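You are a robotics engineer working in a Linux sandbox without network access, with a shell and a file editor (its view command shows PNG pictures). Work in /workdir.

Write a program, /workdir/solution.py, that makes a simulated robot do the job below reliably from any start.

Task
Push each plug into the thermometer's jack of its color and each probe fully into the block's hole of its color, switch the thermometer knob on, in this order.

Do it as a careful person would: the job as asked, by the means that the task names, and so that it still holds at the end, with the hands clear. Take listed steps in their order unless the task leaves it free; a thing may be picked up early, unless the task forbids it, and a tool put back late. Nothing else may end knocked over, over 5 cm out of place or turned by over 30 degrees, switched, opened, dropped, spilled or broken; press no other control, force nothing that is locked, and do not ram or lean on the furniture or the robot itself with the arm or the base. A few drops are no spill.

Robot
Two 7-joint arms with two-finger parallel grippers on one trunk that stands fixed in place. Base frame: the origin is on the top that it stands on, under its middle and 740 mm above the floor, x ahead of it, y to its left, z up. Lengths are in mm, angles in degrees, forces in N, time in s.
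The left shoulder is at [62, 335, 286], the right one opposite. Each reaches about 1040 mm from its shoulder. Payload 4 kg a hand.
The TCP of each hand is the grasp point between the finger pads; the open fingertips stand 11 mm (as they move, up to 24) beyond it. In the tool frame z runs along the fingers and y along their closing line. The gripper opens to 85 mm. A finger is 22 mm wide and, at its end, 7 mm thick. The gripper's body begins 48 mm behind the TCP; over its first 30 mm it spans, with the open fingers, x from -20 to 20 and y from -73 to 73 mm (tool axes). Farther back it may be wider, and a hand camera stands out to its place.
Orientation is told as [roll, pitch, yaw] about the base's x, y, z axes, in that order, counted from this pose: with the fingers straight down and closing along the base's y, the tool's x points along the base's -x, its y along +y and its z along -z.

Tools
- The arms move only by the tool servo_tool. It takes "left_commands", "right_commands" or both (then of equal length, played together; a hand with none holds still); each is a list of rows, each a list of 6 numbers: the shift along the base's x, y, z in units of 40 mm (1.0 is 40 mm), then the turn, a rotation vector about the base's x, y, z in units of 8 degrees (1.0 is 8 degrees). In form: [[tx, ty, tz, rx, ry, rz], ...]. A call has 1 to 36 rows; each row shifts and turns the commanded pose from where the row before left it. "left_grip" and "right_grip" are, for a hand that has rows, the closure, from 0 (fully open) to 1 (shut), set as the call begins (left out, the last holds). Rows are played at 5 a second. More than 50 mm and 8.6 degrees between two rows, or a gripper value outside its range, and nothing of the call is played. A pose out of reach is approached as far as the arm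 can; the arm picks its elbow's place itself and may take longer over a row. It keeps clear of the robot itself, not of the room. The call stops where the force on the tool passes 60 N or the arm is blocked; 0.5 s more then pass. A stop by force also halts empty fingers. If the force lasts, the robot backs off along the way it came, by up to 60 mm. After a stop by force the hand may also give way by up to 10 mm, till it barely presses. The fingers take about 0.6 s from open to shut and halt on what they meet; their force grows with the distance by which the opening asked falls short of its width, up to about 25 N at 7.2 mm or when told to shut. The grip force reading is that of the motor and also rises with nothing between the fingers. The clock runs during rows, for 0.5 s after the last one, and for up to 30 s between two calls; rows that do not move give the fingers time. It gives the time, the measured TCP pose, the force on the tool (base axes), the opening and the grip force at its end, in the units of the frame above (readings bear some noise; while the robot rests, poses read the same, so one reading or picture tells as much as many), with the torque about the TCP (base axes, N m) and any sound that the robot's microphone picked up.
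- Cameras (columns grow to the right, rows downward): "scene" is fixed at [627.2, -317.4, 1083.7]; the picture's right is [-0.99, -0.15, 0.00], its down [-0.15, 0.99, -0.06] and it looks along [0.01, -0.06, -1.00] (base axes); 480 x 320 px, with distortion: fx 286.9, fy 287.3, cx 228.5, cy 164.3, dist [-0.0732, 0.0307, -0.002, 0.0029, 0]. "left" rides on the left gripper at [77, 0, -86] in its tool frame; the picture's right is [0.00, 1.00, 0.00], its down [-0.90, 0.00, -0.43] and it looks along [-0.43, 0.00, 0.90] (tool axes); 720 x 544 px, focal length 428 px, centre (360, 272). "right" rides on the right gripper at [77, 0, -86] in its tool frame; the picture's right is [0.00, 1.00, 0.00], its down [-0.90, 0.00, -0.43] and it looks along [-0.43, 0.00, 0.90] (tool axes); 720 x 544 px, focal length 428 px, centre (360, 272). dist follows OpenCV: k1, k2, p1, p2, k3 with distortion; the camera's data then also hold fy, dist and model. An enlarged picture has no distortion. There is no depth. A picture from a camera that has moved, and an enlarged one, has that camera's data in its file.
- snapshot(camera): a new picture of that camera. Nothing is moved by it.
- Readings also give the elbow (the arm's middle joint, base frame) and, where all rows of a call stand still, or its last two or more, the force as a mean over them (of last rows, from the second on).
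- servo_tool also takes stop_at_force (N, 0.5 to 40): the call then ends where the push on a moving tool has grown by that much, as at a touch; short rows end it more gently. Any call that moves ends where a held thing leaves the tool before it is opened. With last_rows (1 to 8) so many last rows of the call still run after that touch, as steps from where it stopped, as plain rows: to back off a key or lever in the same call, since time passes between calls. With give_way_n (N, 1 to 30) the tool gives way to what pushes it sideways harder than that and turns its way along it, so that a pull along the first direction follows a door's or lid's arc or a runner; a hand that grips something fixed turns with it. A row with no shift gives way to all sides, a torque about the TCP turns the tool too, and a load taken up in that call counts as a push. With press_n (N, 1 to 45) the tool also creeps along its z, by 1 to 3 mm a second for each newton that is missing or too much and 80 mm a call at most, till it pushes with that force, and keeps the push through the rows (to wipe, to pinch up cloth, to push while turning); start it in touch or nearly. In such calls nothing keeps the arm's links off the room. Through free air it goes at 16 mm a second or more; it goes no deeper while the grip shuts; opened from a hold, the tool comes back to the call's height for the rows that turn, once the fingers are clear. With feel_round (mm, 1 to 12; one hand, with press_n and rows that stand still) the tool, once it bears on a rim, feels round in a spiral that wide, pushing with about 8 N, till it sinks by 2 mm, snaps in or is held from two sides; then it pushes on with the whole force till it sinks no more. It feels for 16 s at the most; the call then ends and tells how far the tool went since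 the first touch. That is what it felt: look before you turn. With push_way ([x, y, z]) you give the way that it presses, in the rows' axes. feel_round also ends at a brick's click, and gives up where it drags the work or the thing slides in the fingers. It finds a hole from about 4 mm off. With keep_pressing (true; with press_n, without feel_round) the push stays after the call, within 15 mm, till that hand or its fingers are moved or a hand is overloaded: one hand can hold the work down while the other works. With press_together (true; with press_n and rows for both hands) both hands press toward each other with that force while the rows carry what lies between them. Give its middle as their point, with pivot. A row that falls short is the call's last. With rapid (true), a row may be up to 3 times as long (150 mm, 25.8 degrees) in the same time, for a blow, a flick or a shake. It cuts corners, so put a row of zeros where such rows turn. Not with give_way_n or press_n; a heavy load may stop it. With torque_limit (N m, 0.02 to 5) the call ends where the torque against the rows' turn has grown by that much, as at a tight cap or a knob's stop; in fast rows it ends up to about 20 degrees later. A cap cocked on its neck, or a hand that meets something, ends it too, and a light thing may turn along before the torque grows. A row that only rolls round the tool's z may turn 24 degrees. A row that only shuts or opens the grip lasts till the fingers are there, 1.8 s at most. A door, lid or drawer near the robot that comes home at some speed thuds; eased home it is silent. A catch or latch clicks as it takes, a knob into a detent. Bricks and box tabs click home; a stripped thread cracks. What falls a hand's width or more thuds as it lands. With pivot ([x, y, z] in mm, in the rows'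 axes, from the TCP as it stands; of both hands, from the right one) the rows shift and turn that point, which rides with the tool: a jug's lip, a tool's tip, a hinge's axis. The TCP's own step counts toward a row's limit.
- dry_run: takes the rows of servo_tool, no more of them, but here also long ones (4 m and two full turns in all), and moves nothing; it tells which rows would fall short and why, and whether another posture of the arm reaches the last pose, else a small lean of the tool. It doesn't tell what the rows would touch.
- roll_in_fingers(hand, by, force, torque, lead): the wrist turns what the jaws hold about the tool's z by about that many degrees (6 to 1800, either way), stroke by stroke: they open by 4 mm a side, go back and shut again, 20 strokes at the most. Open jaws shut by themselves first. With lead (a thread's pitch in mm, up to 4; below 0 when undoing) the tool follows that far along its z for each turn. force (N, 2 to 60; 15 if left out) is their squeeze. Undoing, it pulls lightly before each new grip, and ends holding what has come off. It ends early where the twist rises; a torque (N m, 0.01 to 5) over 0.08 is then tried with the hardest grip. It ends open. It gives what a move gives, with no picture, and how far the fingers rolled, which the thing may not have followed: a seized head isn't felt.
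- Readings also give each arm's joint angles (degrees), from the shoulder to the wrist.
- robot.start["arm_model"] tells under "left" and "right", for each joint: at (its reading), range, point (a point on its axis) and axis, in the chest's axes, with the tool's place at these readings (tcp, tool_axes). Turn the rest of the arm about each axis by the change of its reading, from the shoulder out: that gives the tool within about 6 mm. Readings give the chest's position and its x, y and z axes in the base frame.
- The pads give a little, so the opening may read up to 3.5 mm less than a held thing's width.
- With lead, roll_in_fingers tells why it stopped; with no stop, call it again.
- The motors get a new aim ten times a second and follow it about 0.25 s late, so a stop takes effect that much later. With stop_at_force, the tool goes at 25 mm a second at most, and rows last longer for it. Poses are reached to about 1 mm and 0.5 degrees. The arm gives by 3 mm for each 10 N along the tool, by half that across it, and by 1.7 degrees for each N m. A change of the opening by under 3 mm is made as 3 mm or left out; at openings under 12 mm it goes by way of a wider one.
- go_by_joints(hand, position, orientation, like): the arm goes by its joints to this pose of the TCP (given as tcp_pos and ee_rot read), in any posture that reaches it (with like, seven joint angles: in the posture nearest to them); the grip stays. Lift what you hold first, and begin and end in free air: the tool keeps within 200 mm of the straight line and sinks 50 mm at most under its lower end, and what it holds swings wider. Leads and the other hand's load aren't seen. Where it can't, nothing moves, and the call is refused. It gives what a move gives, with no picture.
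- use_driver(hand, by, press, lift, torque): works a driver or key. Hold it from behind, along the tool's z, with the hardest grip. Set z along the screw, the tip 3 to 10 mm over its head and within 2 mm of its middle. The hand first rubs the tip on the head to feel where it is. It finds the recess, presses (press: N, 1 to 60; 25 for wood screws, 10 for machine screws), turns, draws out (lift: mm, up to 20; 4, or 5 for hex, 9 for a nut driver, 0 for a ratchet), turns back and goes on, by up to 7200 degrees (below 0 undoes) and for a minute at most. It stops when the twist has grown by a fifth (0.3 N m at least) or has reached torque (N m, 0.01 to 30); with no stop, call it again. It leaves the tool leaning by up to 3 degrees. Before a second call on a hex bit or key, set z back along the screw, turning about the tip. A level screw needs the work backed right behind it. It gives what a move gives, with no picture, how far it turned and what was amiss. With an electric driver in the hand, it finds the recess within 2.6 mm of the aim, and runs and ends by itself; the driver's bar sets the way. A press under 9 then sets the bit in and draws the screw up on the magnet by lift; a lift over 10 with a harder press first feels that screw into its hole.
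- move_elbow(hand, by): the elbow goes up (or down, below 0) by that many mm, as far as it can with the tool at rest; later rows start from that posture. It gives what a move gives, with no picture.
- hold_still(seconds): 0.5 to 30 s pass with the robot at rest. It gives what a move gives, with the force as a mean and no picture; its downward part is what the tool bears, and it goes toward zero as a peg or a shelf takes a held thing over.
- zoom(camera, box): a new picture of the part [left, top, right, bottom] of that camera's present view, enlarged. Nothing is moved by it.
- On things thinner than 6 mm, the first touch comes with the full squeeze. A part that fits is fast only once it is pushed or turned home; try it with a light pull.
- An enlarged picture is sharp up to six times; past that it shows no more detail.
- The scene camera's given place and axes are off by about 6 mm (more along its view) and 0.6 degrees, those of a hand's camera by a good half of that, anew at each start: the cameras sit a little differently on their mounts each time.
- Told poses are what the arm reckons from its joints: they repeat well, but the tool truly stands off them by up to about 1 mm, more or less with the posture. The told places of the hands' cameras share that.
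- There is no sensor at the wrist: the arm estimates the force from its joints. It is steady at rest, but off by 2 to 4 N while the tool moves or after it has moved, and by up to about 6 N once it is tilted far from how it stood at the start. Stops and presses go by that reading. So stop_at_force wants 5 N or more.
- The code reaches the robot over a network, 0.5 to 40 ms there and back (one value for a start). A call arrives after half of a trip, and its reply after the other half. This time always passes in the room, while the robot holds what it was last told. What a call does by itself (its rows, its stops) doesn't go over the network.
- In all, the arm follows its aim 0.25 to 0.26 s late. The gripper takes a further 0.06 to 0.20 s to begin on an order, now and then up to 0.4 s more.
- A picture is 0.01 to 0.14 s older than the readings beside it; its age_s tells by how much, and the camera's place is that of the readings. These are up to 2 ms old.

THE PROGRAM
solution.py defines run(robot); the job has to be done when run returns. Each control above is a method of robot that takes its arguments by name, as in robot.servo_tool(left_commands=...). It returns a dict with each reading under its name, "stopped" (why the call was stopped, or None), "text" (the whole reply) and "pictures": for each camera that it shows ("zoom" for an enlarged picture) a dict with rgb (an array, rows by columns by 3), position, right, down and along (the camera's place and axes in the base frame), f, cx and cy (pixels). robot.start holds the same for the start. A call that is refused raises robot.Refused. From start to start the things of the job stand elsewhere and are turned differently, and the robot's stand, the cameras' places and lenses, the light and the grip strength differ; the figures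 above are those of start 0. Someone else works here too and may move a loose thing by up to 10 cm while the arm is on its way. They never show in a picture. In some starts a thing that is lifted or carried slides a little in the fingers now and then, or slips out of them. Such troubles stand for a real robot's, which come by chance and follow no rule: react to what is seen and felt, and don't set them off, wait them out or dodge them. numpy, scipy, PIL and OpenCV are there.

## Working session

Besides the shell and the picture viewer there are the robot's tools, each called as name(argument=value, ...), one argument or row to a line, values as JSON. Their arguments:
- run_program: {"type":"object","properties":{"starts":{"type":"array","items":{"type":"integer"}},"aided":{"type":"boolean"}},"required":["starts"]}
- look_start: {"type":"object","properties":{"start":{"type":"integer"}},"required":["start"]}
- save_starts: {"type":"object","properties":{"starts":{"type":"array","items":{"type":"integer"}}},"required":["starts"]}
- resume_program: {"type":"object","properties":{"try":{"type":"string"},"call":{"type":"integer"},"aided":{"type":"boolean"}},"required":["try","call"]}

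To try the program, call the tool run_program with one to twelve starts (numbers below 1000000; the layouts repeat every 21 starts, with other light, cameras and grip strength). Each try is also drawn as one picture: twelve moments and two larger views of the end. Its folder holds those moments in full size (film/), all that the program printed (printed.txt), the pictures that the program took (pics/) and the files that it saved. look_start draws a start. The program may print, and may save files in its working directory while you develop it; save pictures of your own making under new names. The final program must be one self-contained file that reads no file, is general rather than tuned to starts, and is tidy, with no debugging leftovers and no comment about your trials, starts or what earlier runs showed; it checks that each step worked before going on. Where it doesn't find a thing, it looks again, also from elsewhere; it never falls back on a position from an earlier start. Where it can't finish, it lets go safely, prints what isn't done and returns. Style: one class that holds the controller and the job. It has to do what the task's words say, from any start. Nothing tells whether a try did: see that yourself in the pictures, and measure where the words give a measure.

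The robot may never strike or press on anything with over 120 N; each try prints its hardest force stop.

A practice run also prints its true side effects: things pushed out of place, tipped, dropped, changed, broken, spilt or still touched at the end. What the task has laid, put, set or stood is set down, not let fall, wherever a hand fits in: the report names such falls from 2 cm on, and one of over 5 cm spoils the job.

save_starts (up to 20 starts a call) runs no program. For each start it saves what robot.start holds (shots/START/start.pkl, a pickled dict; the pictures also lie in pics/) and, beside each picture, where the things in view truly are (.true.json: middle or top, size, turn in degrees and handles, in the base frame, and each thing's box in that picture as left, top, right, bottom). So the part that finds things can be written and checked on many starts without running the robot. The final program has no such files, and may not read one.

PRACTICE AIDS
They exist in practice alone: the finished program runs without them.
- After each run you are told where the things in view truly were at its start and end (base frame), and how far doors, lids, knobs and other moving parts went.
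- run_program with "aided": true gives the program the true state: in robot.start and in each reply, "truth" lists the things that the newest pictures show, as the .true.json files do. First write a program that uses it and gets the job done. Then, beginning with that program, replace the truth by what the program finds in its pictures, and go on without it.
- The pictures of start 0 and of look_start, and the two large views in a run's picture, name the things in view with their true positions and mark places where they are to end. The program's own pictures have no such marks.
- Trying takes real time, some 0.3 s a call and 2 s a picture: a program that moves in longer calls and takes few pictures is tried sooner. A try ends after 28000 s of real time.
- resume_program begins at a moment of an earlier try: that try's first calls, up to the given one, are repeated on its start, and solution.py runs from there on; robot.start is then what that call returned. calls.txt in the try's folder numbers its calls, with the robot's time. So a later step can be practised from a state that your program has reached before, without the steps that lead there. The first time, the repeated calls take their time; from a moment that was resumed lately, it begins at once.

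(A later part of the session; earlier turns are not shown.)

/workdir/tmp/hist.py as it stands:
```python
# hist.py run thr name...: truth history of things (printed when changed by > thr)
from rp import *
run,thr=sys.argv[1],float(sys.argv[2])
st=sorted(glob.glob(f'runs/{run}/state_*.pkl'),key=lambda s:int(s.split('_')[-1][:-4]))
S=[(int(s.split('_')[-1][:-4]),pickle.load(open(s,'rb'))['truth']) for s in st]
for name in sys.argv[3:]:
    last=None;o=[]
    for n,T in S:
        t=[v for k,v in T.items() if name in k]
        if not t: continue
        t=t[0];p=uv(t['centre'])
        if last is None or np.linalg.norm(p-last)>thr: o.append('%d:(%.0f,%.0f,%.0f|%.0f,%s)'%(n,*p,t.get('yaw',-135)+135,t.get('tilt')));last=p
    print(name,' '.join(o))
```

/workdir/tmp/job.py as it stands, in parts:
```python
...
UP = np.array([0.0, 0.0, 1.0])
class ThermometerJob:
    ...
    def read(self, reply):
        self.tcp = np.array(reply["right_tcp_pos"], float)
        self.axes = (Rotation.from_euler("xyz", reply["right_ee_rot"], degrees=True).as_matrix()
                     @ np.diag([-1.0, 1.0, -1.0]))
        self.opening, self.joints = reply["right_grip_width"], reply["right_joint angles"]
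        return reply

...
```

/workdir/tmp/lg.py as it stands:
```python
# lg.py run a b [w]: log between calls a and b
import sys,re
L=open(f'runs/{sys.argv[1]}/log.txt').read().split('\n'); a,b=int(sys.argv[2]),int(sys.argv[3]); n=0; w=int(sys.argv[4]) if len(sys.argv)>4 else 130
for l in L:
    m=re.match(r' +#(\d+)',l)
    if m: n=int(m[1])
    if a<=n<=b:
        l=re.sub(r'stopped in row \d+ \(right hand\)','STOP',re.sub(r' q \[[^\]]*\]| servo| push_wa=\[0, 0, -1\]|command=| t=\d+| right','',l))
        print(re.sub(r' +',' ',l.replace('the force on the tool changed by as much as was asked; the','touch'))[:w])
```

```bash
cd /workdir; python3 tmp/lg.py 011_start10 36 92 150; python3 tmp/hist.py 011_start10 1 "knob"
```

```text
 #36 2 [781.8 54.2 43.6] F [ 1.3 1.5 -1. ] w 23.2 
 #37 7 stop_at=6 [782.4 54.2 26.1] F [0.1 0.6 0.4] w 23.2 STOP: touch 
 #38 1 [782.4 54.2 27.2] F [ 0.3 0.4 -0.4] w 23.2 
 #39 4 grip=1.0 [782.3 54.3 27.2] F [ 0.3 0.5 -0.4] w 11.6 
 #40 4 [781.7 54.1 71.5] F [-1.1 0.6 -0.4] w 11.6 
> seat ()
 #41 19 [784.6 88.1 129.2] F [ 1. -0.3 -2.6] w 12.0 
 #42 snapshot
 #43 9 [778.9 183.2 99.8] F [ 1.8 0. -2.5] w 12.0 
 #44 snapshot
< find_hole [777.9 200.8 34. ]
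< fit_held <purple plug c=[778.4 203.5 84.7] hd=2 sl=90 m=23.22>
 truth [778.5 202.9 85. ] hd 50.0 tilt 4 err [-0.2 0.6 -2.3]
 #45 1 [777.6 180.8 91.2] F [ 1.3 -1. -3.1] w 11.6 
 #46 4 stop_at=6 [777.9 180. 80.2] F [ 1.3 -1.2 -2.7] w 11.6 
 #47 2 [778.5 180.3 81.1] F [ 2.2 -0.4 -2.8] w 11.6 
 #48 5 stop_at=6 [778.7 180.2 74.7] F [ 2.3 -0.5 -0.9] w 11.6 STOP: touch 
 #49 3 press_n=12 feel_ro=4 [779.4 177.3 67. ] F [ 1.4 -1.9 5.8] w 11.6 STOP: it sank and bears again, or is held from two sides; the com
< enter True
 #50 8 press_n=18 [779.7 177.7 66. ] F [-2.5 -4.8 14.9] w 12.0 
 #51 8 press_n=18 [779.7 177.8 65.7] F [-2.7 -4.5 17.6] w 12.0 
 #52 8 press_n=18 [779.8 178.3 65.4] F [-2.7 -4.4 17.6] w 12.0 
 #53 8 press_n=24 [779.9 179.7 58. ] F [-3.7 -4. 20. ] w 12.0 heard: snap
 #54 snapshot
 #55 3 grip=0.71 [779.8 179.2 58. ] F [ 1.6 -0.5 -2.2] w 24.8 
 #56 3 [781.5 133.5 64.4] F [ 0.8 -0.7 -2.8] w 24.8 
 #57 snapshot
 #58 3 [783. 82.1 95.1] F [ 1.1 -1.1 -2.6] w 24.8 
< standing_out 1.00
 #59 3 grip=0.0 [783.1 81.9 95.1] F [ 1.4 -1.2 -2.5] w 85.2 
> sweep (((green,plug)))
 #60 12 [609.5 91.1 346. ] F [-0.3 -1. -1.3] w 85.2 
 #61 snapshot
loose (<red plug c=[977.2 120.4 6. ] hd=97 sl=0 m=0.07>,<red probe c=[933.9 110.8 7. ] hd=95 sl=0 m=0.06>,<yellow plug c=[895.7 188.7 6. ] hd=101 sl=-
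> install ((green,plug))
> inspect ((green,plug))
 #62 10 [506.6 102.8 143.5] F [ 0. 0.3 -1.4] w 85.2 
 #63 snapshot
< inspect (<green plug c=[477.4 166.5 6. ] hd=91 sl=0 m=0.06>,<view 63>)
 truth [477.3 164.8 6. ] hd 91.0 tilt 90 err [ 0.1 -0.3 -0. ]
< choose_grip <grip 33 0 6 cost 0>
> pick (<green plug c=[477.4 166.5 6. ] hd=91 sl=0 m=0.06>,<view 63>,<grip 33 0 6 cost 0>)
 #64 3 grip=0.47 [506.6 102.9 143.7] F [-0.1 0.4 -1.5] w 45.2 
 #65 15 [477.4 179. 81.4] F [ 0.7 1.8 -1.3] w 45.2 
 #66 snapshot
 #67 3 grip=0.73 [477.3 179. 81.6] F [ 0.6 1.8 -1.3] w 23.2 
 #68 3 [476.9 179.7 43.1] F [ 0.1 -1.3 0.1] w 23.2 
 #69 7 stop_at=6 [477.3 179.7 26.2] F [-0.5 -2.3 4.9] w 23.2 
 #70 4 grip=1.0 [476.9 180.4 26.3] F [-0.7 -0.8 4.7] w 12.0 
 #71 4 [476.9 179.3 69.6] F [-0.6 -0.1 -1.9] w 12.0 
> seat ()
 #72 16 [691.8 63.1 129.6] F [-0.2 -1.2 -1.4] w 12.0 
 #73 snapshot
 #74 9 [698.1 159.7 99.1] F [ 1.6 -1.9 -2.4] w 12.0 
 #75 snapshot
< find_hole [700.1 175.6 34. ]
< fit_held <green plug c=[700.5 180. 84.6] hd=113 sl=89 m=15.24>
 truth [700. 179.6 83. ] hd 87.0 tilt 1 err [ 0.4 0.4 -0.4]
 #76 1 [698.5 154.3 91.6] F [ 1.2 -0.9 -2. ] w 12.0 
 #77 4 stop_at=6 [698.5 154.7 80.1] F [ 0.8 -1.8 -2.2] w 12.0 
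 #78 2 [697. 155.5 80.3] F [ 0.6 -1.3 -3.1] w 12.0 
 #79 5 stop_at=6 [697.9 154.9 69.7] F [ 1. -2.1 -5.3] w 12.0 STOP: touch 
< enter True
 #80 8 press_n=18 [698.4 155.9 66. ] F [-2.5 -5.3 13. ] w 12.0 
 #81 8 press_n=18 [698.4 156.2 65.8] F [-3.6 -6.4 17.8] w 12.0 
 #82 8 press_n=18 [698.4 156.2 65.7] F [-3.8 -6.6 18. ] w 12.0 
 #83 8 press_n=24 [698.5 157. 62.5] F [-4.2 -6.8 21.6] w 12.0 
 #84 8 press_n=30 [698.4 156.5 55.8] F [-4.7 -7.9 27. ] w 12.0 heard: snap
 #85 snapshot
 #86 3 grip=0.71 [698.1 156.2 55.9] F [ 0.5 -1.7 -1.7] w 24.8 
 #87 3 [694.3 112.1 61.1] F [ 0.1 1.3 -1.3] w 24.8 
 #88 snapshot
 #89 3 [689.7 61.2 93.1] F [ 0.2 -1.1 -2.4] w 24.8 
< standing_out 2.50
 #90 3 grip=0.0 [690.1 61.2 93.2] F [ 0.3 -1. -2.4] w 85.2 
> sweep (((yellow,plug)))
 #91 11 [606.5 90.4 346.6] F [-1.4 0.4 -0.9] w 85.2 
 #92 snapshot
loose (<red probe c=[934.3 110.6 7. ] hd=95 sl=0 m=0.07>,<yellow plug c=[896.3 188.2 6. ] hd=101 sl=-0 m=0.09>,<yellow probe c=[855.4 174.8 7. ] hd=10
> install ((yellow,plug))
> inspect ((yellow,plug))
knob 3:(775,147,43|0,None) 54:(776,148,43|0,None) 57:(774,118,43|0,None) 85:(774,117,43|0,None) 88:(774,93,43|0,None) 108:(772,92,43|0,None)
```

```bash
cd /workdir; for r in 0 1 4 5 10; do echo == $r; grep -B3 -A3 'grip=0.71\|grip=0.68' runs/011_start$r/log.txt | grep -v snapshot | sed 's/ q \[[^]]*\]//; s/servo//; s/push_wa=\[0, 0, -1\]//; s/  */ /g' | grep -A2 -B1 'grip=0.71\|grip=0.68' | grep -v '^--' | cut -c1-100 | head -16; done
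```

```text
== 0
 #38 t=69 command=8 press_n=24 [789.3 190.1 57.9] F [-5.9 -1.1 20.3] w 12.2 heard: snap
 #40 t=70 command=3 grip=0.71 [789.8 190.1 57.8] F [-1. 1. 2.] w 24.7 
 #41 t=72 command=3 [790.3 144.6 65.3] F [-2.5 0.6 0.5] w 24.7 
 #43 t=73 command=4 [791.1 92.3 94.8] F [-2.9 0.6 0.7] w 24.7 
 #71 t=120 command=8 press_n=30 [709.1 176.8 55. ] F [-7.8 -4.3 27.2] w 12.2 
 #73 t=122 command=3 grip=0.71 [709.3 176.1 55. ] F [-2.9 0.4 -0.5] w 24.7 
 #74 t=123 command=3 [704.8 131.8 61.4] F [-3.4 0.6 0.3] w 24.7 
 #76 t=125 command=4 [700. 79.3 91. ] F [-3. 0.8 -0.4] w 24.7 
 #117 t=201 command=8 press_n=30 [665. 156.2 54.8] F [-5.5 -4.4 27.4] w 11.8 
 #119 t=203 command=3 grip=0.71 [664.3 156.1 54.8] F [-3.2 0.8 1. ] w 24.3 
 #120 t=204 command=3 [660.1 110.7 60.1] F [-2.3 0.8 0. ] w 24.7 
 #122 t=205 command=3 [653.3 58.3 89.8] F [-2.8 0. -0.7] w 24.7 
 #176 t=310 command=8 press_n=30 [625.4 124.2 55. ] F [-5.5 -3.1 25.1] w 11.8 heard: snap
 #178 t=312 command=3 grip=0.71 [625.4 123.9 54.9] F [-4. -0.3 1. ] w 24.7 
 #179 t=313 command=3 [622. 78.4 68.1] F [-3.3 0.3 0.1] w 24.7 
 #181 t=314 command=3 [617.8 26.1 97.2] F [-3.2 -0.6 0.7] w 24.7 
== 1
 #51 t=106 command=8 press_n=30 [797.6 179.3 56. ] F [-6. -2.8 29.2] w 11.6 
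 #53 t=108 command=3 grip=0.71 [797.5 179.3 56.1] F [1.4 1.5 1.7] w 24.9 
 #54 t=110 command=3 [800.4 136.3 65.7] F [2.8 2.4 2.4] w 24.9 
 #56 t=111 command=3 [805. 86.3 98.3] F [3. 1.1 0.6] w 24.9 
 #79 t=149 command=8 press_n=18 [715.8 156.6 59.1] F [ 0.5 -1.1 13.3] w 12.0 heard: snap
 #81 t=151 command=3 grip=0.71 [715.8 156.5 59.1] F [1.9 0.7 1. ] w 24.9 
 #82 t=152 command=3 [709.2 110. 67.4] F [2.6 1.5 1.6] w 24.9 
 #84 t=154 command=4 [700.2 54.9 90.5] F [2.7 0.3 2.2] w 24.9 
 #124 t=227 command=8 press_n=30 [675.3 165.9 57. ] F [-0.9 -1.9 25.6] w 12.0 heard: snap
 #126 t=229 command=3 grip=0.71 [675.2 165.8 57.1] F [1.9 0.7 1.9] w 24.9 
 #127 t=230 command=3 [667.4 121.6 71.9] F [1.9 0.6 1.6] w 24.9 
 #129 t=232 command=3 [660. 71.6 104.4] F [2.2 0.6 1.8] w 24.9 
 #170 t=306 command=8 press_n=24 [634.3 169.6 58.7] F [ 0.4 -3.8 22.9] w 12.0 heard: snap
 #172 t=309 command=3 grip=0.71 [634.1 169.1 59.1] F [1.8 0. 3.1] w 24.9 
 #173 t=310 command=3 [626.8 124.5 70.2] F [ 1.6 -0.4 1. ] w 24.9 
 #175 t=311 command=4 [619.7 72.1 97.5] F [3.5 1.1 2.4] w 24.9 
== 4
 #37 t=66 command=8 press_n=24 [790.4 174.9 61.3] F [-6.5 -4. 21.4] w 11.9 heard: snap
 #39 t=69 command=3 grip=0.71 [790.4 174.4 61.4] F [0.6 1.8 0. ] w 24.8 
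 #40 t=70 command=3 [790.6 130.2 69.4] F [ 1.3 1.5 -0.4] w 24.8 
 #42 t=71 command=4 [790.1 79.4 101.4] F [ 2.3 0.4 -0.6] w 24.8 
 #66 t=112 command=8 press_n=18 [708.3 171.5 61.2] F [-1.9 -2.6 14.1] w 11.9 heard: snap
 #68 t=114 command=3 grip=0.71 [708.3 171. 61.1] F [1.5 0.9 0. ] w 25.7 
 #69 t=115 command=3 [709.1 126.7 75. ] F [ 0.7 1.3 -0.9] w 25.7 
 #71 t=116 command=3 [709.2 74.4 104. ] F [1.2 1.6 0.4] w 25.7 
 #109 t=182 command=8 press_n=18 [666.2 171.8 60.7] F [-2.3 -2.4 13.8] w 11.6 heard: snap
 #111 t=184 command=3 grip=0.71 [666.1 171.3 60.7] F [ 0.7 0.8 -0.4] w 24.8 
 #112 t=185 command=3 [665.9 126.2 72.6] F [ 2. 1.8 -0.4] w 24.8 
 #114 t=186 command=4 [666. 71.8 98.7] F [ 1. 0.7 -0.4] w 24.8 
 #166 t=303 command=8 press_n=18 [617. 172.4 59.4] F [-0.4 -0.3 14. ] w 11.6 heard: snap
 #168 t=305 command=3 grip=0.71 [617. 172. 59.4] F [0.8 2. 0.2] w 24.8 
 #169 t=306 command=3 [613.5 126.9 72.9] F [1.1 1.6 0.2] w 24.8 
 #171 t=307 command=4 [611.7 73.2 99.4] F [ 0.2 0.2 -0.8] w 24.3 
== 5
 #60 t=114 command=8 press_n=18 [790.6 172. 57.9] F [-4. -0.8 17.1] w 11.5 
 #62 t=116 command=3 grip=0.71 [790.6 171.9 57.9] F [-0.1 2.5 0.4] w 24.8 
 #63 t=117 command=3 [794.9 128.6 71.5] F [-1.3 -0.2 -0.5] w 24.8 
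 #65 t=118 command=3 [799.7 76.9 101.5] F [-1.8 2.5 0.7] w 24.8 
 #90 t=157 command=8 press_n=18 [706.5 162.6 59. ] F [-3.3 -0.3 17.8] w 12.0 
 #92 t=159 command=3 grip=0.71 [706.4 162.5 59. ] F [-1.3 2.4 0.1] w 24.8 
 #93 t=160 command=3 [711.6 116.1 65.2] F [-1.4 2. 0. ] w 24.8 
 #95 t=161 command=4 [717. 60.1 87.3] F [ 0.4 2.8 -0.1] w 24.8 
 #133 t=230 command=8 press_n=18 [664.9 157.8 59.5] F [-2.7 -1.2 13.8] w 12.0 heard: snap
 #135 t=231 command=3 grip=0.71 [664.8 157.5 59.5] F [-1.3 0.4 1.9] w 24.8 
 #136 t=232 command=3 [669.2 113.1 73.9] F [-1.3 0.8 -0.5] w 24.8 
 #138 t=234 command=4 [674.8 59.9 102. ] F [-1.7 1.6 0.1] w 24.8 
 #249 t=442 command=8 press_n=18 [623.1 149.8 59. ] F [-2. -2.6 17.6] w 12.0 
 #251 t=443 command=3 grip=0.71 [623.1 149.3 59. ] F [-0.2 0.9 1.1] w 24.8 
 #252 t=444 command=3 [626.9 106.9 76.9] F [ 0.9 2.1 -0.2] w 24.8 
 #254 t=446 command=4 [632.9 56. 108.1] F [-1.3 1.9 0.5] w 24.8 
== 10
 #53 t=104 command=8 press_n=24 [779.9 179.7 58. ] F [-3.7 -4. 20. ] w 12.0 heard: snap
 #55 t=107 command=3 grip=0.71 [779.8 179.2 58. ] F [ 1.6 -0.5 -2.2] w 24.8 
 #56 t=108 command=3 [781.5 133.5 64.4] F [ 0.8 -0.7 -2.8] w 24.8 
 #58 t=109 command=3 [783. 82.1 95.1] F [ 1.1 -1.1 -2.6] w 24.8 
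 #84 t=154 command=8 press_n=30 [698.4 156.5 55.8] F [-4.7 -7.9 27. ] w 12.0 heard: snap
 #86 t=156 command=3 grip=0.71 [698.1 156.2 55.9] F [ 0.5 -1.7 -1.7] w 24.8 
 #87 t=157 command=3 [694.3 112.1 61.1] F [ 0.1 1.3 -1.3] w 24.8 
 #89 t=158 command=3 [689.7 61.2 93.1] F [ 0.2 -1.1 -2.4] w 24.8 
 #126 t=222 command=8 press_n=18 [652. 126. 61.] F [-1.4 -5.6 18.1] w 11.6 
 #128 t=224 command=3 grip=0.71 [651.9 125.7 61. ] F [ 0.7 -1.1 -2. ] w 24.8 
 #129 t=225 command=3 [650.4 83.2 76.4] F [ 0.2 0.8 -2.1] w 24.4 
 #131 t=227 command=4 [650.3 32.5 108.8] F [-0. -0.3 -1.4] w 24.8 
```

```bash
cd /workdir; python3 tmp/pv.py 011_start10 0.9 2 54 57 85 88
```

```text
(no output)
```

View /workdir/tmp/a.png

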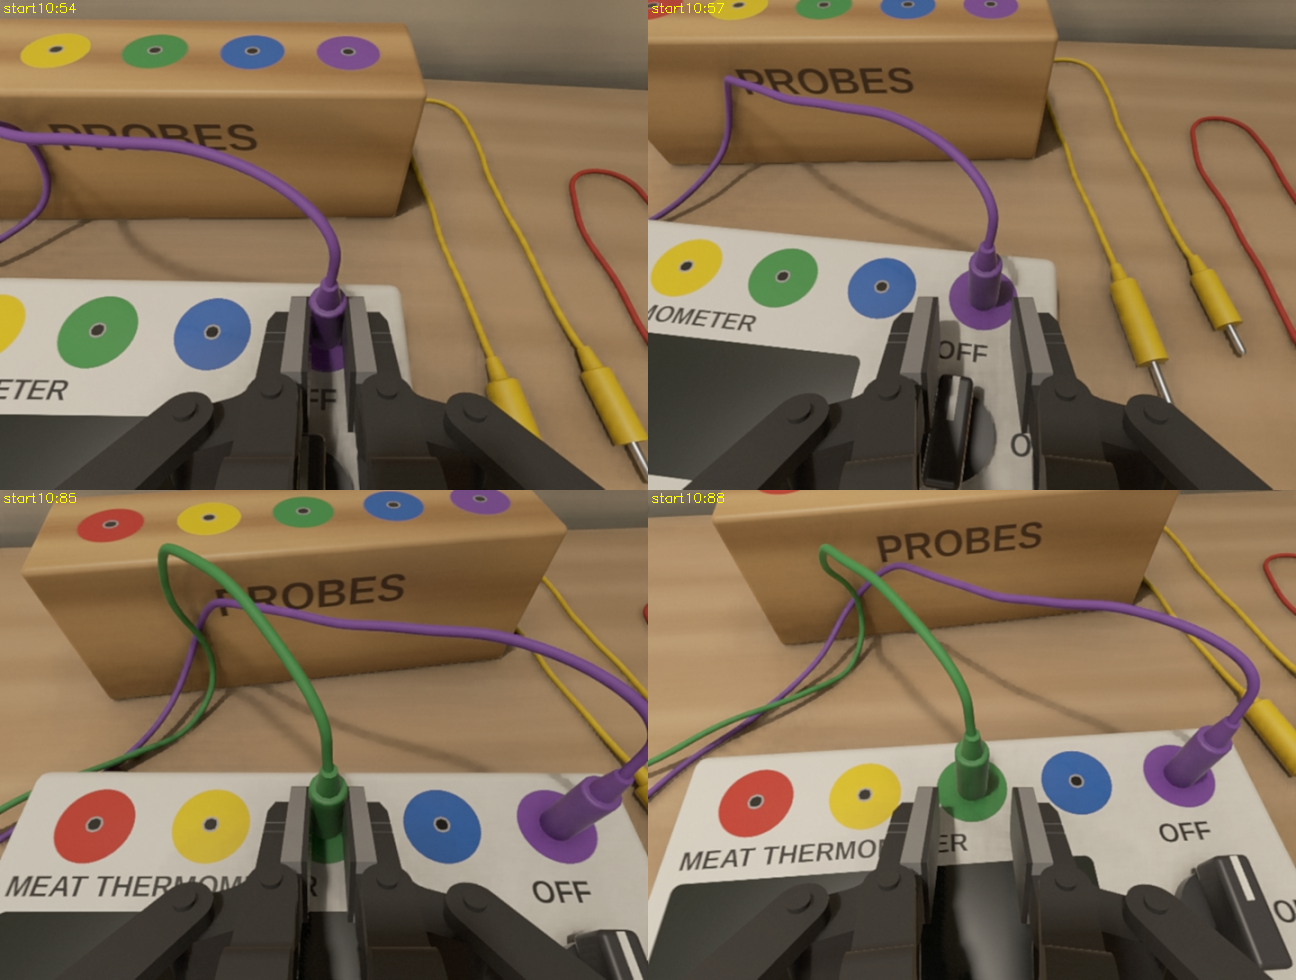

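```bash
cd /workdir; sed -n '50,59p' runs/011_start10/calls.txt | cut -c1-420; grep -E '^ +#(4[5-9]|5[0-9]) ' runs/011_start10/log.txt | cut -c1-130
```

```text
50 98.0 s servo_tool
51 100.2 s servo_tool
52 102.3 s servo_tool
53 104.4 s servo_tool
54 104.4 s snapshot
55 106.9 s servo_tool
56 108.0 s servo_tool
57 108.0 s snapshot
58 109.2 s servo_tool
59 111.0 s servo_tool
    #45 t=87 servo command=1 [777.6 180.8  91.2] q [-22  57  19  90  92 -71 -38] F [ 1.3 -1.  -3.1] w 11.6 
    #46 t=88 servo command=4 stop_at=6 [777.9 180.   80.2] q [-22  58  18  90  92 -70 -37] F [ 1.3 -1.2 -2.7] w 11.6 
    #47 t=89 servo command=2 [778.5 180.3  81.1] q [-22  58  19  90  92 -70 -38] F [ 2.2 -0.4 -2.8] w 11.6 
    #48 t=91 servo command=5 stop_at=6 [778.7 180.2  74.7] q [-22  59  18  90  91 -70 -37] F [ 2.3 -0.5 -0.9] w 11.6 stopped in ro
    #49 t=96 servo command=3 press_n=12 feel_ro=4 push_wa=[0, 0, -1] [779.4 177.3  67. ] q [-24  61  17  90  90 -71 -34] F [ 1.4 -
    #50 t=98 servo command=8 press_n=18 push_wa=[0, 0, -1] [779.7 177.7  66. ] q [-24  62  16  90  90 -72 -33] F [-2.5 -4.8 14.9] 
    #51 t=100 servo command=8 press_n=18 push_wa=[0, 0, -1] [779.7 177.8  65.7] q [-24  62  16  90  90 -72 -33] F [-2.7 -4.5 17.6]
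    #52 t=102 servo command=8 press_n=18 push_wa=[0, 0, -1] [779.8 178.3  65.4] q [-24  62  16  90  90 -72 -33] F [-2.7 -4.4 17.6]
    #53 t=104 servo command=8 press_n=24 push_wa=[0, 0, -1] [779.9 179.7  58. ] q [-25  63  16  89  89 -72 -32] F [-3.7 -4.  20. ]
    #54 snapshot right
    #55 t=107 servo command=3 grip=0.71 [779.8 179.2  58. ] q [-25  63  16  89  90 -72 -32] F [ 1.6 -0.5 -2.2] w 24.8 
    #56 t=108 servo command=3 [781.5 133.5  64.4] q [-28  61  18  91  93 -74 -32] F [ 0.8 -0.7 -2.8] w 24.8 
    #57 snapshot right
    #58 t=109 servo command=3 [783.   82.1  95.1] q [-32  57  20  92  98 -78 -32] F [ 1.1 -1.1 -2.6] w 24.8 
    #59 t=111 servo command=3 grip=0.0 [783.1  81.9  95.1] q [-32  57  20  92  98 -78 -32] F [ 1.4 -1.2 -2.5] w 85.2 
```

```bash
cd /workdir; cat > solution.py <<'E'
import numpy as np
def run(robot):
    def go(d,n=1,rest=0,**k):
        r=robot.servo_tool(right_commands=[[x/40/n for x in d]+[0,0,0]]*n+[[0]*6]*rest,**k)
        print(d,n,r['right_tcp_pos'],r['right_ee_rot'],r['right_force'],r['stopped'])
        return r
    s=robot.start; print(s['right_tcp_pos'],s['right_ee_rot'],s['right_force']); print(s['text'][:600])
    go([0,0,0],3)
    go([0,0,0],3,right_grip=0.71)
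    go([0,0,1],1,2)
    go([0,0,0],3)
    go([0,0,5],1,2)
    go([0,0,5],1,2)
    go([0,0,10],1,2)
    go([0,0,10],1,2)
E
```

```text
(no output)
```

resume_program(
  try="011_start10",
  call=53,
)

```text
start 10: the program ran to its end; ended at 114 s after 8 calls; force stops 0; side effects: none; picture: runs/012_start10/film.png
truly, at the start (base frame, mm): red lead middle [841.0, -501.0, 2.0]; red plug middle [776.0, -610.0, 6.0], turned -41.0 degrees; red probe middle [721.0, -607.0, 7.0], turned -41.0 degrees; yellow lead middle [821.0, -390.0, 2.0]; yellow plug middle [767.0, -504.0, 6.0], turned -35.0 degrees; yellow probe middle [712.0, -507.0, 7.0], turned -35.0 degrees; green lead middle [525.0, -117.0, 2.0]; green plug middle [454.0, -221.0, 6.0], turned -44.0 degrees; green probe middle [399.0, -216.0, 7.0], turned -44.0 degrees; blue lead middle [964.0, -551.0, 2.0]; blue plug middle [881.0, -648.0, 6.0], turned -50.0 degrees; blue probe middle [827.0, -636.0, 7.0], turned -50.0 degrees; purple lead middle [542.0, -191.0, 2.0]; purple plug middle [481.0, -302.0, 6.0], turned -38.0 degrees; purple probe middle [427.0, -303.0, 7.0], turned -38.0 degrees; thermometer knob middle [652.0, -444.0, 43.0], turned to 0.0 degrees (shut 0.0, open 90.0)
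truly, at the end (base frame, mm): red lead middle [841.0, -501.0, 2.0]; red plug middle [776.0, -610.0, 6.0], turned -41.0 degrees; red probe middle [721.0, -607.0, 7.0], turned -41.0 degrees; yellow lead middle [821.0, -390.0, 2.0]; yellow plug middle [767.0, -504.0, 6.0], turned -35.0 degrees; yellow probe middle [712.0, -507.0, 7.0], turned -35.0 degrees; green lead middle [525.0, -117.0, 2.0]; green plug middle [454.0, -221.0, 6.0], turned -44.0 degrees; green probe middle [399.0, -216.0, 7.0], turned -44.0 degrees; blue lead middle [964.0, -551.0, 2.0]; blue plug middle [881.0, -648.0, 6.0], turned -50.0 degrees; blue probe middle [827.0, -636.0, 7.0], turned -50.0 degrees; purple lead middle [610.0, -299.0, 48.0]; purple plug middle [692.0, -410.0, 46.0], turned -86.0 degrees; purple probe middle [405.0, -296.0, 7.0], turned -62.0 degrees; thermometer knob middle [652.0, -445.0, 43.0], turned to 0.0 degrees (shut 0.0, open 90.0)
truly, parts that move: thermometer knob turns from 0 (shut) to 90 (open) degrees: 0 at the start, 0 to 0 on the way, 0 at the end
[678.7, -424.3, 57.9] [2.1, 60.8, -130.1] [-6.9, -0.2, 24.2]
t: 104.4
left_tcp_pos: [149.7, 20.3, 419.5]
left_ee_rot: [-0.2, 0.1, -29.7]
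left_force: [-0.8, -0.6, 0.1]
left_mean force: [-0.68, -0.51, 0.09]
left_torque: [0.05, -0.05, -0.09]
left_grip_width: 85.2
left_gripper_force: 0.1
left_joint angles: [66.4, 1.4, -7.1, 84.4, -0.1, 94.1, 136.2]
left_elbow: [69.0, 323.1, 706.0]
right_tcp_pos: [678.7, -424.3, 57.9]
right_ee_rot: [2.1, 60.8, -130.1]
right_force: [-6.9, -0.2, 24.2]
right_mean force: [-5.44, -0.25, 19.96]
right_torque: [1.02, -0.09, 0.68]
right_grip_width: 12.0
right_gripper_force: 39.7
right_joint angles: [-24.6, 62.8, 15.9, 88.9, 89.4, -72
[0, 0, 0] 3 [678.8, -424.3, 57.9] [2.1, 60.8, -130.1] [-7.0, -0.2, 24.0] None
[0, 0, 0] 3 [678.3, -424.5, 57.8] [2.0, 60.9, -130.2] [0.6, -1.4, -2.3] None
[0, 0, 1] 1 [679.0, -425.0, 55.5] [0.9, 60.5, -131.3] [-2.6, -1.0, 17.8] None
[0, 0, 0] 3 [679.0, -425.0, 55.4] [0.9, 60.5, -131.4] [-2.6, -1.1, 18.0] None
[0, 0, 5] 1 [678.9, -424.8, 55.6] [0.9, 60.2, -131.4] [-0.1, -0.6, 11.1] None
[0, 0, 5] 1 [678.9, -424.5, 55.9] [1.3, 59.5, -131.2] [1.6, -0.3, 3.4] None
[0, 0, 10] 1 [676.1, -426.2, 60.9] [1.3, 58.9, -131.3] [0.0, -1.7, -2.6] None
[0, 0, 10] 1 [676.4, -426.0, 70.7] [1.3, 58.9, -131.2] [0.0, -1.7, -2.7] None
```

```bash
cd /workdir; for r in 0 1 4 5 8 10; do echo == $r; python3 - $r <<'E'
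import re,sys
L=open(f'runs/011_start{sys.argv[1]}/log.txt').read().split('\n')
o=''
for l in L:
    if l.startswith('< fit_held'): name=l[12:24]
    if l.startswith('< enter'): o=name+' '+l[8:9]+':'
    m=re.search(r'press_n=(\d+) push.*?\] \[ *(\S+) +(\S+) +(\S+) *\].*F \[ *(\S+) +(\S+) +(\S+) *\]',l)
    if m: o+=' %s:z%.1f(%.0f,%.0f,%.0f)%s'%(m[1],float(m[4]),float(m[5]),float(m[6]),float(m[7]),'*' if 'snap' in l else '')
    if l.startswith('< standing'): print(o,l[14:])
E
done
```

```text
== 0
purple plug  T: 18:z64.1(-4,0,15) 18:z64.0(-5,-0,18) 18:z63.9(-5,-0,18) 24:z57.9(-6,-1,20)*  1.25
green plug c T: 18:z65.4(-4,-3,16) 18:z65.1(-4,-3,18) 18:z64.9(-4,-3,18) 24:z59.0(-6,-3,21) 30:z55.0(-8,-4,27)  4.75
yellow plug  T: 18:z66.1(-3,-1,15) 18:z64.6(-4,-1,17) 18:z64.1(-4,-2,18) 24:z59.4(-4,-2,21) 30:z54.8(-6,-4,27)  3.75
red plug c=[ T: 18:z65.3(-4,-2,16) 18:z65.2(-5,-2,18) 18:z65.1(-5,-3,18) 24:z63.7(-5,-2,23) 30:z55.0(-6,-3,25)*  1.50
blue plug c= T: 18:z63.2(-6,-2,13) 18:z62.7(-7,-2,18) 18:z58.7(-7,-2,16)*  1.00
blue probe c T: 18:z106.4(-3,-1,11)* 18:z106.3(-5,-4,18)  -0.25
red probe c= T: 18:z149.6(-3,-4,11) 18:z141.3(-2,-5,13) 18:z140.6(-2,-7,18) 24:z127.4(-2,-7,18) 30:z121.4(-1,-7,26)  19.50
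== 1
purple plug  T: 18:z56.2(-1,-1,11) 18:z56.2(-3,-1,18) 18:z56.2(-3,-0,18) 24:z56.2(-5,-2,23) 30:z56.0(-6,-3,29)  None
green plug c T: 18:z59.1(0,-1,13)*  1.00
yellow plug  T: 18:z67.2(1,-2,15) 18:z67.2(0,-3,18) 18:z67.2(0,-3,18) 24:z66.3(-0,-4,23) 30:z57.0(-1,-2,26)*  1.00
red plug c=[ T: 18:z60.0(0,-2,15) 18:z59.6(0,-3,18) 18:z59.5(0,-3,18) 24:z58.7(0,-4,23)*  1.25
blue plug c= T: 18:z65.9(2,-3,13) 18:z65.8(2,-3,18) 18:z65.8(2,-3,18) 24:z61.3(-0,-4,21)*  1.25
blue probe c T: 18:z131.1(0,-2,10) 18:z112.8(0,-2,8)* 18:z112.7(-1,-4,17)  0.25
red probe c= T: 18:z127.1(1,-2,8) 18:z112.3(0,-1,10)* 18:z112.2(-0,-2,18)  0.00
== 4
purple plug  T: 18:z65.8(-4,-2,13) 18:z65.7(-4,-2,18) 18:z65.7(-4,-2,18) 24:z61.3(-6,-4,21)*  1.50
green plug c T: 18:z61.2(-2,-3,14)*  1.50
yellow plug  T: 18:z60.7(-2,-2,14)*  1.00
red plug c=[ T: 18:z59.4(-0,-0,14)*  0.50
blue plug c= T: 18:z62.4(-1,-2,11)* 18:z62.4(-2,-4,18)  1.25
== 5
purple plug  T: 18:z58.1(-2,0,12)* 18:z57.9(-4,-1,17)  0.75
green plug c T: 18:z59.1(-3,0,12)* 18:z59.0(-3,-0,18)  0.75
yellow plug  T: 18:z59.5(-3,-1,14)*  0.25
red plug c=[ T: 18:z59.0(-1,-1,11)* 18:z59.0(-2,-3,18)  1.25
blue plug c= T: 18:z59.8(-3,-1,14)*  0.00
blue probe c T: 18:z126.4(-3,-2,8) 18:z112.7(-4,-3,11)* 18:z112.6(-4,-3,18)  0.25
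red probe c= T: 18:z136.6(-2,-3,9) 18:z117.0(-2,-2,9) 18:z112.2(-2,-3,14)*  0.00
yellow probe T: 18:z114.3(-3,-1,12)* 18:z114.3(-4,-2,18)  -0.25
green probe  T: 18:z122.9(-2,-0,7) 18:z112.0(-3,-2,12)* 18:z112.0(-4,-3,18)  0.50
purple probe T: 18:z122.3(-3,-2,5) 18:z113.6(-4,-3,13)* 18:z113.6(-4,-4,18)  0.75
== 8
== 10
purple plug  T: 18:z66.0(-2,-5,15) 18:z65.7(-3,-4,18) 18:z65.4(-3,-4,18) 24:z58.0(-4,-4,20)*  1.00
green plug c T: 18:z66.0(-2,-5,13) 18:z65.8(-4,-6,18) 18:z65.7(-4,-7,18) 24:z62.5(-4,-7,22) 30:z55.8(-5,-8,27)*  2.50
yellow plug  T: 18:z61.1(-1,-4,12)* 18:z61.0(-1,-6,18)  1.25
```

```bash
cd /workdir; cat > tmp/exp_head.py <<'E'
import numpy as np
U=np.array([1,-1,0])/2**.5;V=np.array([1,1,0])/2**.5;UP=np.array([0,0,1.])
np.set_printoptions(precision=1,suppress=True,linewidth=200)
def uv(p): p=np.asarray(p,float); return np.array([p@U,p@V,p[2]])
class X:
    def __init__(s,robot): s.r=robot; s.show('start',robot.start)
    def show(s,tag,r): print(tag,uv(r['right_tcp_pos']),r['right_ee_rot'],'F',uv(r['right_force']),'T',uv(r['right_torque']),r['right_grip_width'],(r.get('stopped') or '')[:30],'SNAP' if 'snap' in r['text'] else '')
    def rows(s,tag,rows,**k):
        R=[[*((U*r[0]+V*r[1]+UP*r[2])/40).tolist(),*(((U*r[3]+V*r[4]+UP*r[5])/8).tolist() if len(r)>3 else [0,0,0])] for r in rows]
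        r=s.r.servo_tool(right_commands=R,**k); s.show(tag,r); return r
    def truth(s,name):
        r=s.r.snapshot(camera='right')
        for t in r.get('truth') or []:
            if t['name']==name: print('  truth',uv(t['centre']),t.get('yaw'),t.get('tilt'))
Z=(0,0,0);DOWN=[0,0,-1]
E
cat tmp/exp_head.py - > solution.py <<'E'
def run(robot):
    x=X(robot); x.truth('purple plug')
    for d in ((-1,0),(0,-1),(-1,0),(0,-1),(-1,0),(0,-1),(-1,0),(0,-1)):
        r=x.rows(str(d),[(d[0],d[1],0),Z,Z],press_n=16,push_way=DOWN)
        if 'snap' in r['text']: break
    x.truth('purple plug')
    x.rows('relieve',[Z]*6,press_n=4,push_way=DOWN)
    x.rows('open',[Z]*3,right_grip=0.71)
    x.rows('up',[(0,0,5),Z])
    x.rows('up',[(0,0,5),Z])
    x.truth('purple plug')
E
```

```text
(no output)
```

resume_program(
  try="011_start10",
  call=52,
  aided=true,
)

```text
start 10: the program ran to its end; ended at 117 s after 15 calls; force stops 0; side effects: none; picture: runs/013_start10/film.png
truly, at the start (base frame, mm): red lead middle [841.0, -501.0, 2.0]; red plug middle [776.0, -610.0, 6.0], turned -41.0 degrees; red probe middle [721.0, -607.0, 7.0], turned -41.0 degrees; yellow lead middle [821.0, -390.0, 2.0]; yellow plug middle [767.0, -504.0, 6.0], turned -35.0 degrees; yellow probe middle [712.0, -507.0, 7.0], turned -35.0 degrees; green lead middle [525.0, -117.0, 2.0]; green plug middle [454.0, -221.0, 6.0], turned -44.0 degrees; green probe middle [399.0, -216.0, 7.0], turned -44.0 degrees; blue lead middle [964.0, -551.0, 2.0]; blue plug middle [881.0, -648.0, 6.0], turned -50.0 degrees; blue probe middle [827.0, -636.0, 7.0], turned -50.0 degrees; purple lead middle [542.0, -191.0, 2.0]; purple plug middle [481.0, -302.0, 6.0], turned -38.0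 degrees; purple probe middle [427.0, -303.0, 7.0], turned -38.0 degrees; thermometer knob middle [652.0, -444.0, 43.0], turned to 0.0 degrees (shut 0.0, open 90.0)
truly, at the end (base frame, mm): red lead middle [841.0, -501.0, 2.0]; red plug middle [776.0, -610.0, 6.0], turned -41.0 degrees; red probe middle [721.0, -607.0, 7.0], turned -41.0 degrees; yellow lead middle [821.0, -390.0, 2.0]; yellow plug middle [767.0, -504.0, 6.0], turned -35.0 degrees; yellow probe middle [712.0, -507.0, 7.0], turned -35.0 degrees; green lead middle [525.0, -117.0, 2.0]; green plug middle [454.0, -221.0, 6.0], turned -44.0 degrees; green probe middle [399.0, -216.0, 7.0], turned -44.0 degrees; blue lead middle [964.0, -551.0, 2.0]; blue plug middle [881.0, -648.0, 6.0], turned -50.0 degrees; blue probe middle [827.0, -636.0, 7.0], turned -50.0 degrees; purple lead middle [608.0, -299.0, 50.0]; purple plug middle [688.0, -411.0, 52.0], turned -85.0 degrees; purple probe middle [405.0, -296.0, 7.0], turned -62.0 degrees; thermometer knob middle [649.0, -445.0, 43.0], turned to 0.0 degrees (shut 0.0, open 90.0)
truly, parts that move: thermometer knob turns from 0 (shut) to 90 (open) degrees: 0 at the start, 0 to 0 on the way, 0 at the end
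start [779.8 178.2  65.3] [1.7, 60.1, -130.7] F [-2.5 -4.2 17.3] T [0.4 0.5 0.5] 12.0  
  truth [779.2 198.   52. ] -86.0 4
(-1, 0) [779.7 178.2  65.3] [2.0, 60.1, -130.5] F [-0.8 -2.9 15.9] T [0.4 0.4 0.5] 12.0  
(0, -1) [779.7 178.2  65.3] [2.1, 60.1, -130.5] F [-0.5 -1.6 15.5] T [0.4 0.4 0.5] 12.0  
(-1, 0) [779.4 178.2  65.2] [2.4, 60.1, -130.3] F [ 0.8 -2.1 15.2] T [0.5 0.4 0.4] 12.0  
(0, -1) [779.3 178.1  65.2] [2.5, 60.2, -130.1] F [ 0.8 -1.2 16.3] T [0.5 0.4 0.4] 12.0  
(-1, 0) [779.2 177.8  65.3] [2.9, 60.2, -129.9] F [ 2.4  0.1 15.5] T [0.5 0.3 0.4] 11.6  
(0, -1) [779.2 177.8  65.3] [2.9, 60.3, -129.9] F [ 2.7  1.6 15.1] T [0.5 0.3 0.4] 11.6  
(-1, 0) [778.9 177.8  65.2] [3.1, 60.4, -129.8] F [ 4.5  2.5 14.5] T [0.7 0.3 0.4] 11.6  
(0, -1) [778.9 177.8  65.2] [3.2, 60.4, -129.7] F [ 4.2  3.4 15.6] T [0.6 0.3 0.4] 11.6  
  truth [778.5 198.7  52. ] -86.0 4
relieve [777.2 174.6  65.4] [2.1, 59.5, -130.8] F [ 2.8 -0.1  4.5] T [0.5 0.4 0.2] 11.6  
open [777.2 174.6  65.3] [2.0, 59.5, -130.9] F [ 1.4 -1.7 -2. ] T [0.3 0.4 0.3] 24.4  
up [775.4 173.2  65.7] [1.3, 58.9, -131.5] F [ 0.8 -1.4 -2.3] T [0.3 0.2 0.4] 24.4  
up [775.4 173.1  70.8] [1.3, 58.9, -131.5] F [ 1.5 -1.9 -2.6] T [0.2 0.2 0.3] 24.4  
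  truth [777.1 195.9  52. ] -85.0 2
```

```bash
cd /workdir; cat tmp/exp_head.py - > solution.py <<'E'
def run(robot):
    x=X(robot)
    x.rows('relieve',[Z]*6,press_n=4,push_way=DOWN)
    x.rows('open',[Z]*3,right_grip=0.71)
    r=x.rows('up',[(0,0,10),(0,0,10),(0,0,10),Z]); p=uv(r['right_tcp_pos'])
    x.truth('purple plug')
    r=x.rows('to',[np.array([779.5,183,93.5])-p,Z])
    x.truth('purple plug')
    x.rows('shut',[Z]*4,right_grip=1.0)
    x.truth('purple plug')
    for f in (8,12,16,20,24,28,32):
        r=x.rows(str(f),[Z]*6,press_n=f,push_way=DOWN)
        if 'snap' in r['text']: break
    x.truth('purple plug')
    x.rows('relieve',[Z]*6,press_n=4,push_way=DOWN)
    x.rows('open',[Z]*3,right_grip=0.71)
    x.rows('up',[(0,0,10),Z])
    x.truth('purple plug')
E
```

```text
(no output)
```

resume_program(
  try="011_start10",
  call=52,
  aided=true,
)

```text
start 10: the program ran to its end; ended at 128 s after 20 calls; force stops 0; side effects: none; picture: runs/014_start10/film.png
truly, at the start (base frame, mm): red lead middle [841.0, -501.0, 2.0]; red plug middle [776.0, -610.0, 6.0], turned -41.0 degrees; red probe middle [721.0, -607.0, 7.0], turned -41.0 degrees; yellow lead middle [821.0, -390.0, 2.0]; yellow plug middle [767.0, -504.0, 6.0], turned -35.0 degrees; yellow probe middle [712.0, -507.0, 7.0], turned -35.0 degrees; green lead middle [525.0, -117.0, 2.0]; green plug middle [454.0, -221.0, 6.0], turned -44.0 degrees; green probe middle [399.0, -216.0, 7.0], turned -44.0 degrees; blue lead middle [964.0, -551.0, 2.0]; blue plug middle [881.0, -648.0, 6.0], turned -50.0 degrees; blue probe middle [827.0, -636.0, 7.0], turned -50.0 degrees; purple lead middle [542.0, -191.0, 2.0]; purple plug middle [481.0, -302.0, 6.0],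 turned -38.0 degrees; purple probe middle [427.0, -303.0, 7.0], turned -38.0 degrees; thermometer knob middle [652.0, -444.0, 43.0], turned to 0.0 degrees (shut 0.0, open 90.0)
truly, at the end (base frame, mm): red lead middle [841.0, -501.0, 2.0]; red plug middle [776.0, -610.0, 6.0], turned -41.0 degrees; red probe middle [721.0, -607.0, 7.0], turned -41.0 degrees; yellow lead middle [821.0, -390.0, 2.0]; yellow plug middle [767.0, -504.0, 6.0], turned -35.0 degrees; yellow probe middle [712.0, -507.0, 7.0], turned -35.0 degrees; green lead middle [525.0, -117.0, 2.0]; green plug middle [454.0, -221.0, 6.0], turned -44.0 degrees; green probe middle [399.0, -216.0, 7.0], turned -44.0 degrees; blue lead middle [964.0, -551.0, 2.0]; blue plug middle [881.0, -648.0, 6.0], turned -50.0 degrees; blue probe middle [827.0, -636.0, 7.0], turned -50.0 degrees; purple lead middle [611.0, -299.0, 47.0]; purple plug middle [702.0, -405.0, 47.0], turned -73.0 degrees; purple probe middle [403.0, -296.0, 7.0], turned -63.0 degrees; thermometer knob middle [656.0, -442.0, 43.0], turned to 0.0 degrees (shut 0.0, open 90.0)
truly, parts that move: thermometer knob turns from 0 (shut) to 90 (open) degrees: 0 at the start, 0 to 0 on the way, 0 at the end
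start [779.8 178.2  65.3] [1.7, 60.1, -130.7] F [-2.5 -4.2 17.3] T [0.4 0.5 0.5] 12.0  
relieve [779.7 178.6  65.6] [1.6, 59.3, -131.1] F [ 1.8 -0.1  3. ] T [0.3 0.3 0.4] 12.0  
open [779.7 178.6  65.5] [1.5, 59.3, -131.2] F [ 1.4 -1.3 -1.1] T [0.2 0.3 0.4] 24.4  
up [779.6 177.4  92.4] [1.6, 58.8, -131.1] F [ 0.6 -0.7 -1.7] T [0.2 0.2 0.2] 24.4  
  truth [779.2 199.4  52. ] -85.0 1
to [779.  182.6  93.5] [1.6, 58.9, -131.1] F [ 0.6 -1.8 -2. ] T [0.3 0.2 0.1] 24.4  
  truth [779.2 199.4  52. ] -85.0 1
shut [779.1 182.3  94. ] [1.6, 58.9, -131.0] F [ 0.7 -2.5  0.2] T [0.3 0.1 0.1] 2.4  
  truth [779.2 200.8  52. ] -87.0 2
8 [780.5 183.   93.3] [2.3, 59.4, -130.4] F [ 0.1 -2.9  8. ] T [0.5 0.1 0.2] 2.8  
12 [781.3 183.6  92.4] [2.6, 59.7, -130.0] F [-0.6 -3.4 12. ] T [0.6 0.1 0.1] 2.8  
16 [781.6 183.4  91.6] [2.9, 59.9, -129.8] F [-0.8 -4.1 15.9] T [0.7 0.1 0.2] 2.8  
20 [782.2 183.   90.6] [3.1, 60.2, -129.6] F [-1.8 -5.4 20.2] T [0.7 0.1 0.2] 2.8  
24 [782.4 183.1  89.8] [3.4, 60.5, -129.3] F [-2.1 -6.7 23.8] T [0.7 0.1 0.2] 3.2  
28 [782.7 181.2  87.2] [3.6, 60.6, -129.1] F [-3.  -8.7 25.7] T [0.8 0.2 0.3] 2.4  
32 [782.3 182.7  78. ] [3.4, 60.7, -129.4] F [-1.1 -6.  21.6] T [0.8 0.2 0.6] 2.4  SNAP
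  truth [781.4 205.8  46. ] -92.0 5
relieve [780.2 185.7  81.9] [2.4, 59.6, -130.3] F [1.6 1.1 5.2] T [0.6 0.2 0.3] 1.2  
open [781.  186.3  84.2] [2.6, 60.0, -130.1] F [ 1.  -0.3 -3.6] T [0.4 0.4 0.4] 25.2  
up [779.2 182.4  85.8] [1.3, 59.0, -131.3] F [ 1.6  0.  -2.1] T [0.2 0.3 0.6] 25.2  
  truth [782.8 210.   47. ] -73.0 0
```

```bash
cd /workdir; cat tmp/exp_head.py - > solution.py <<'E'
def run(robot):
    x=X(robot); pv=(-0.6*U+20.3*V-33*UP).tolist()
    for d in ((2,0),(2,0),(-6,0),(-2,0),(4,2),(0,2),(0,-6),(0,-2)):
        r=x.rows(str(d),[(0,0,0,d[0]/2,d[1]/2,0)]*2+[Z,Z],press_n=16,push_way=DOWN,pivot=pv)
        x.truth('purple plug')
        if 'snap' in r['text']: break
E
```

```text
(no output)
```

resume_program(
  try="011_start10",
  call=52,
  aided=true,
)

```text
start 10: the program ran to its end; ended at 106 s after 6 calls; force stops 0; side effects: th purple plug is still touched; picture: runs/015_start10/film.png
truly, at the start (base frame, mm): red lead middle [841.0, -501.0, 2.0]; red plug middle [776.0, -610.0, 6.0], turned -41.0 degrees; red probe middle [721.0, -607.0, 7.0], turned -41.0 degrees; yellow lead middle [821.0, -390.0, 2.0]; yellow plug middle [767.0, -504.0, 6.0], turned -35.0 degrees; yellow probe middle [712.0, -507.0, 7.0], turned -35.0 degrees; green lead middle [525.0, -117.0, 2.0]; green plug middle [454.0, -221.0, 6.0], turned -44.0 degrees; green probe middle [399.0, -216.0, 7.0], turned -44.0 degrees; blue lead middle [964.0, -551.0, 2.0]; blue plug middle [881.0, -648.0, 6.0], turned -50.0 degrees; blue probe middle [827.0, -636.0, 7.0], turned -50.0 degrees; purple lead middle [542.0, -191.0, 2.0]; purple plug middle [481.0, -302.0, 6.0], turned -38.0 degrees; purple probe middle [427.0, -303.0, 7.0],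 turned -38.0 degrees; thermometer knob middle [652.0, -444.0, 43.0], turned to 0.0 degrees (shut 0.0, open 90.0)
truly, at the end (base frame, mm): red lead middle [841.0, -501.0, 2.0]; red plug middle [776.0, -610.0, 6.0], turned -41.0 degrees; red probe middle [721.0, -607.0, 7.0], turned -41.0 degrees; yellow lead middle [821.0, -390.0, 2.0]; yellow plug middle [767.0, -504.0, 6.0], turned -35.0 degrees; yellow probe middle [712.0, -507.0, 7.0], turned -35.0 degrees; green lead middle [525.0, -117.0, 2.0]; green plug middle [454.0, -221.0, 6.0], turned -44.0 degrees; green probe middle [399.0, -216.0, 7.0], turned -44.0 degrees; blue lead middle [964.0, -551.0, 2.0]; blue plug middle [881.0, -648.0, 6.0], turned -50.0 degrees; blue probe middle [827.0, -636.0, 7.0], turned -50.0 degrees; purple lead middle [610.0, -299.0, 48.0]; purple plug middle [692.0, -409.0, 46.0], turned -86.0 degrees; purple probe middle [405.0, -296.0, 7.0], turned -62.0 degrees; thermometer knob middle [653.0, -444.0, 43.0], turned to 0.0 degrees (shut 0.0, open 90.0)
truly, parts that move: thermometer knob turns from 0 (shut) to 90 (open) degrees: 0 at the start, 0 to 0 on the way, 0 at the end
start [779.8 178.2  65.3] [1.7, 60.1, -130.7] F [-2.5 -4.2 17.3] T [0.4 0.5 0.5] 12.0  
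(2, 0) [779.7 178.1  64.3] [1.9, 62.0, -130.2] F [-1.8 -2.7 15.3] T [0.5 0.3 0.6] 11.6  
  truth [779.2 198.   52. ] -86.0 4
(2, 0) [779.4 177.6  63.6] [2.1, 63.9, -130.4] F [-1.2 -1.1 14.6] T [0.4 0.6 0.6] 11.6  
  truth [779.2 198.   52. ] -86.0 4
(-6, 0) [779.4 180.7  60. ] [1.7, 58.0, -130.9] F [-1.5 -1.2 13.4] T [0.3 0.4 0.5] 11.6  SNAP
  truth [778.5 200.1  46. ] -86.0 1
```

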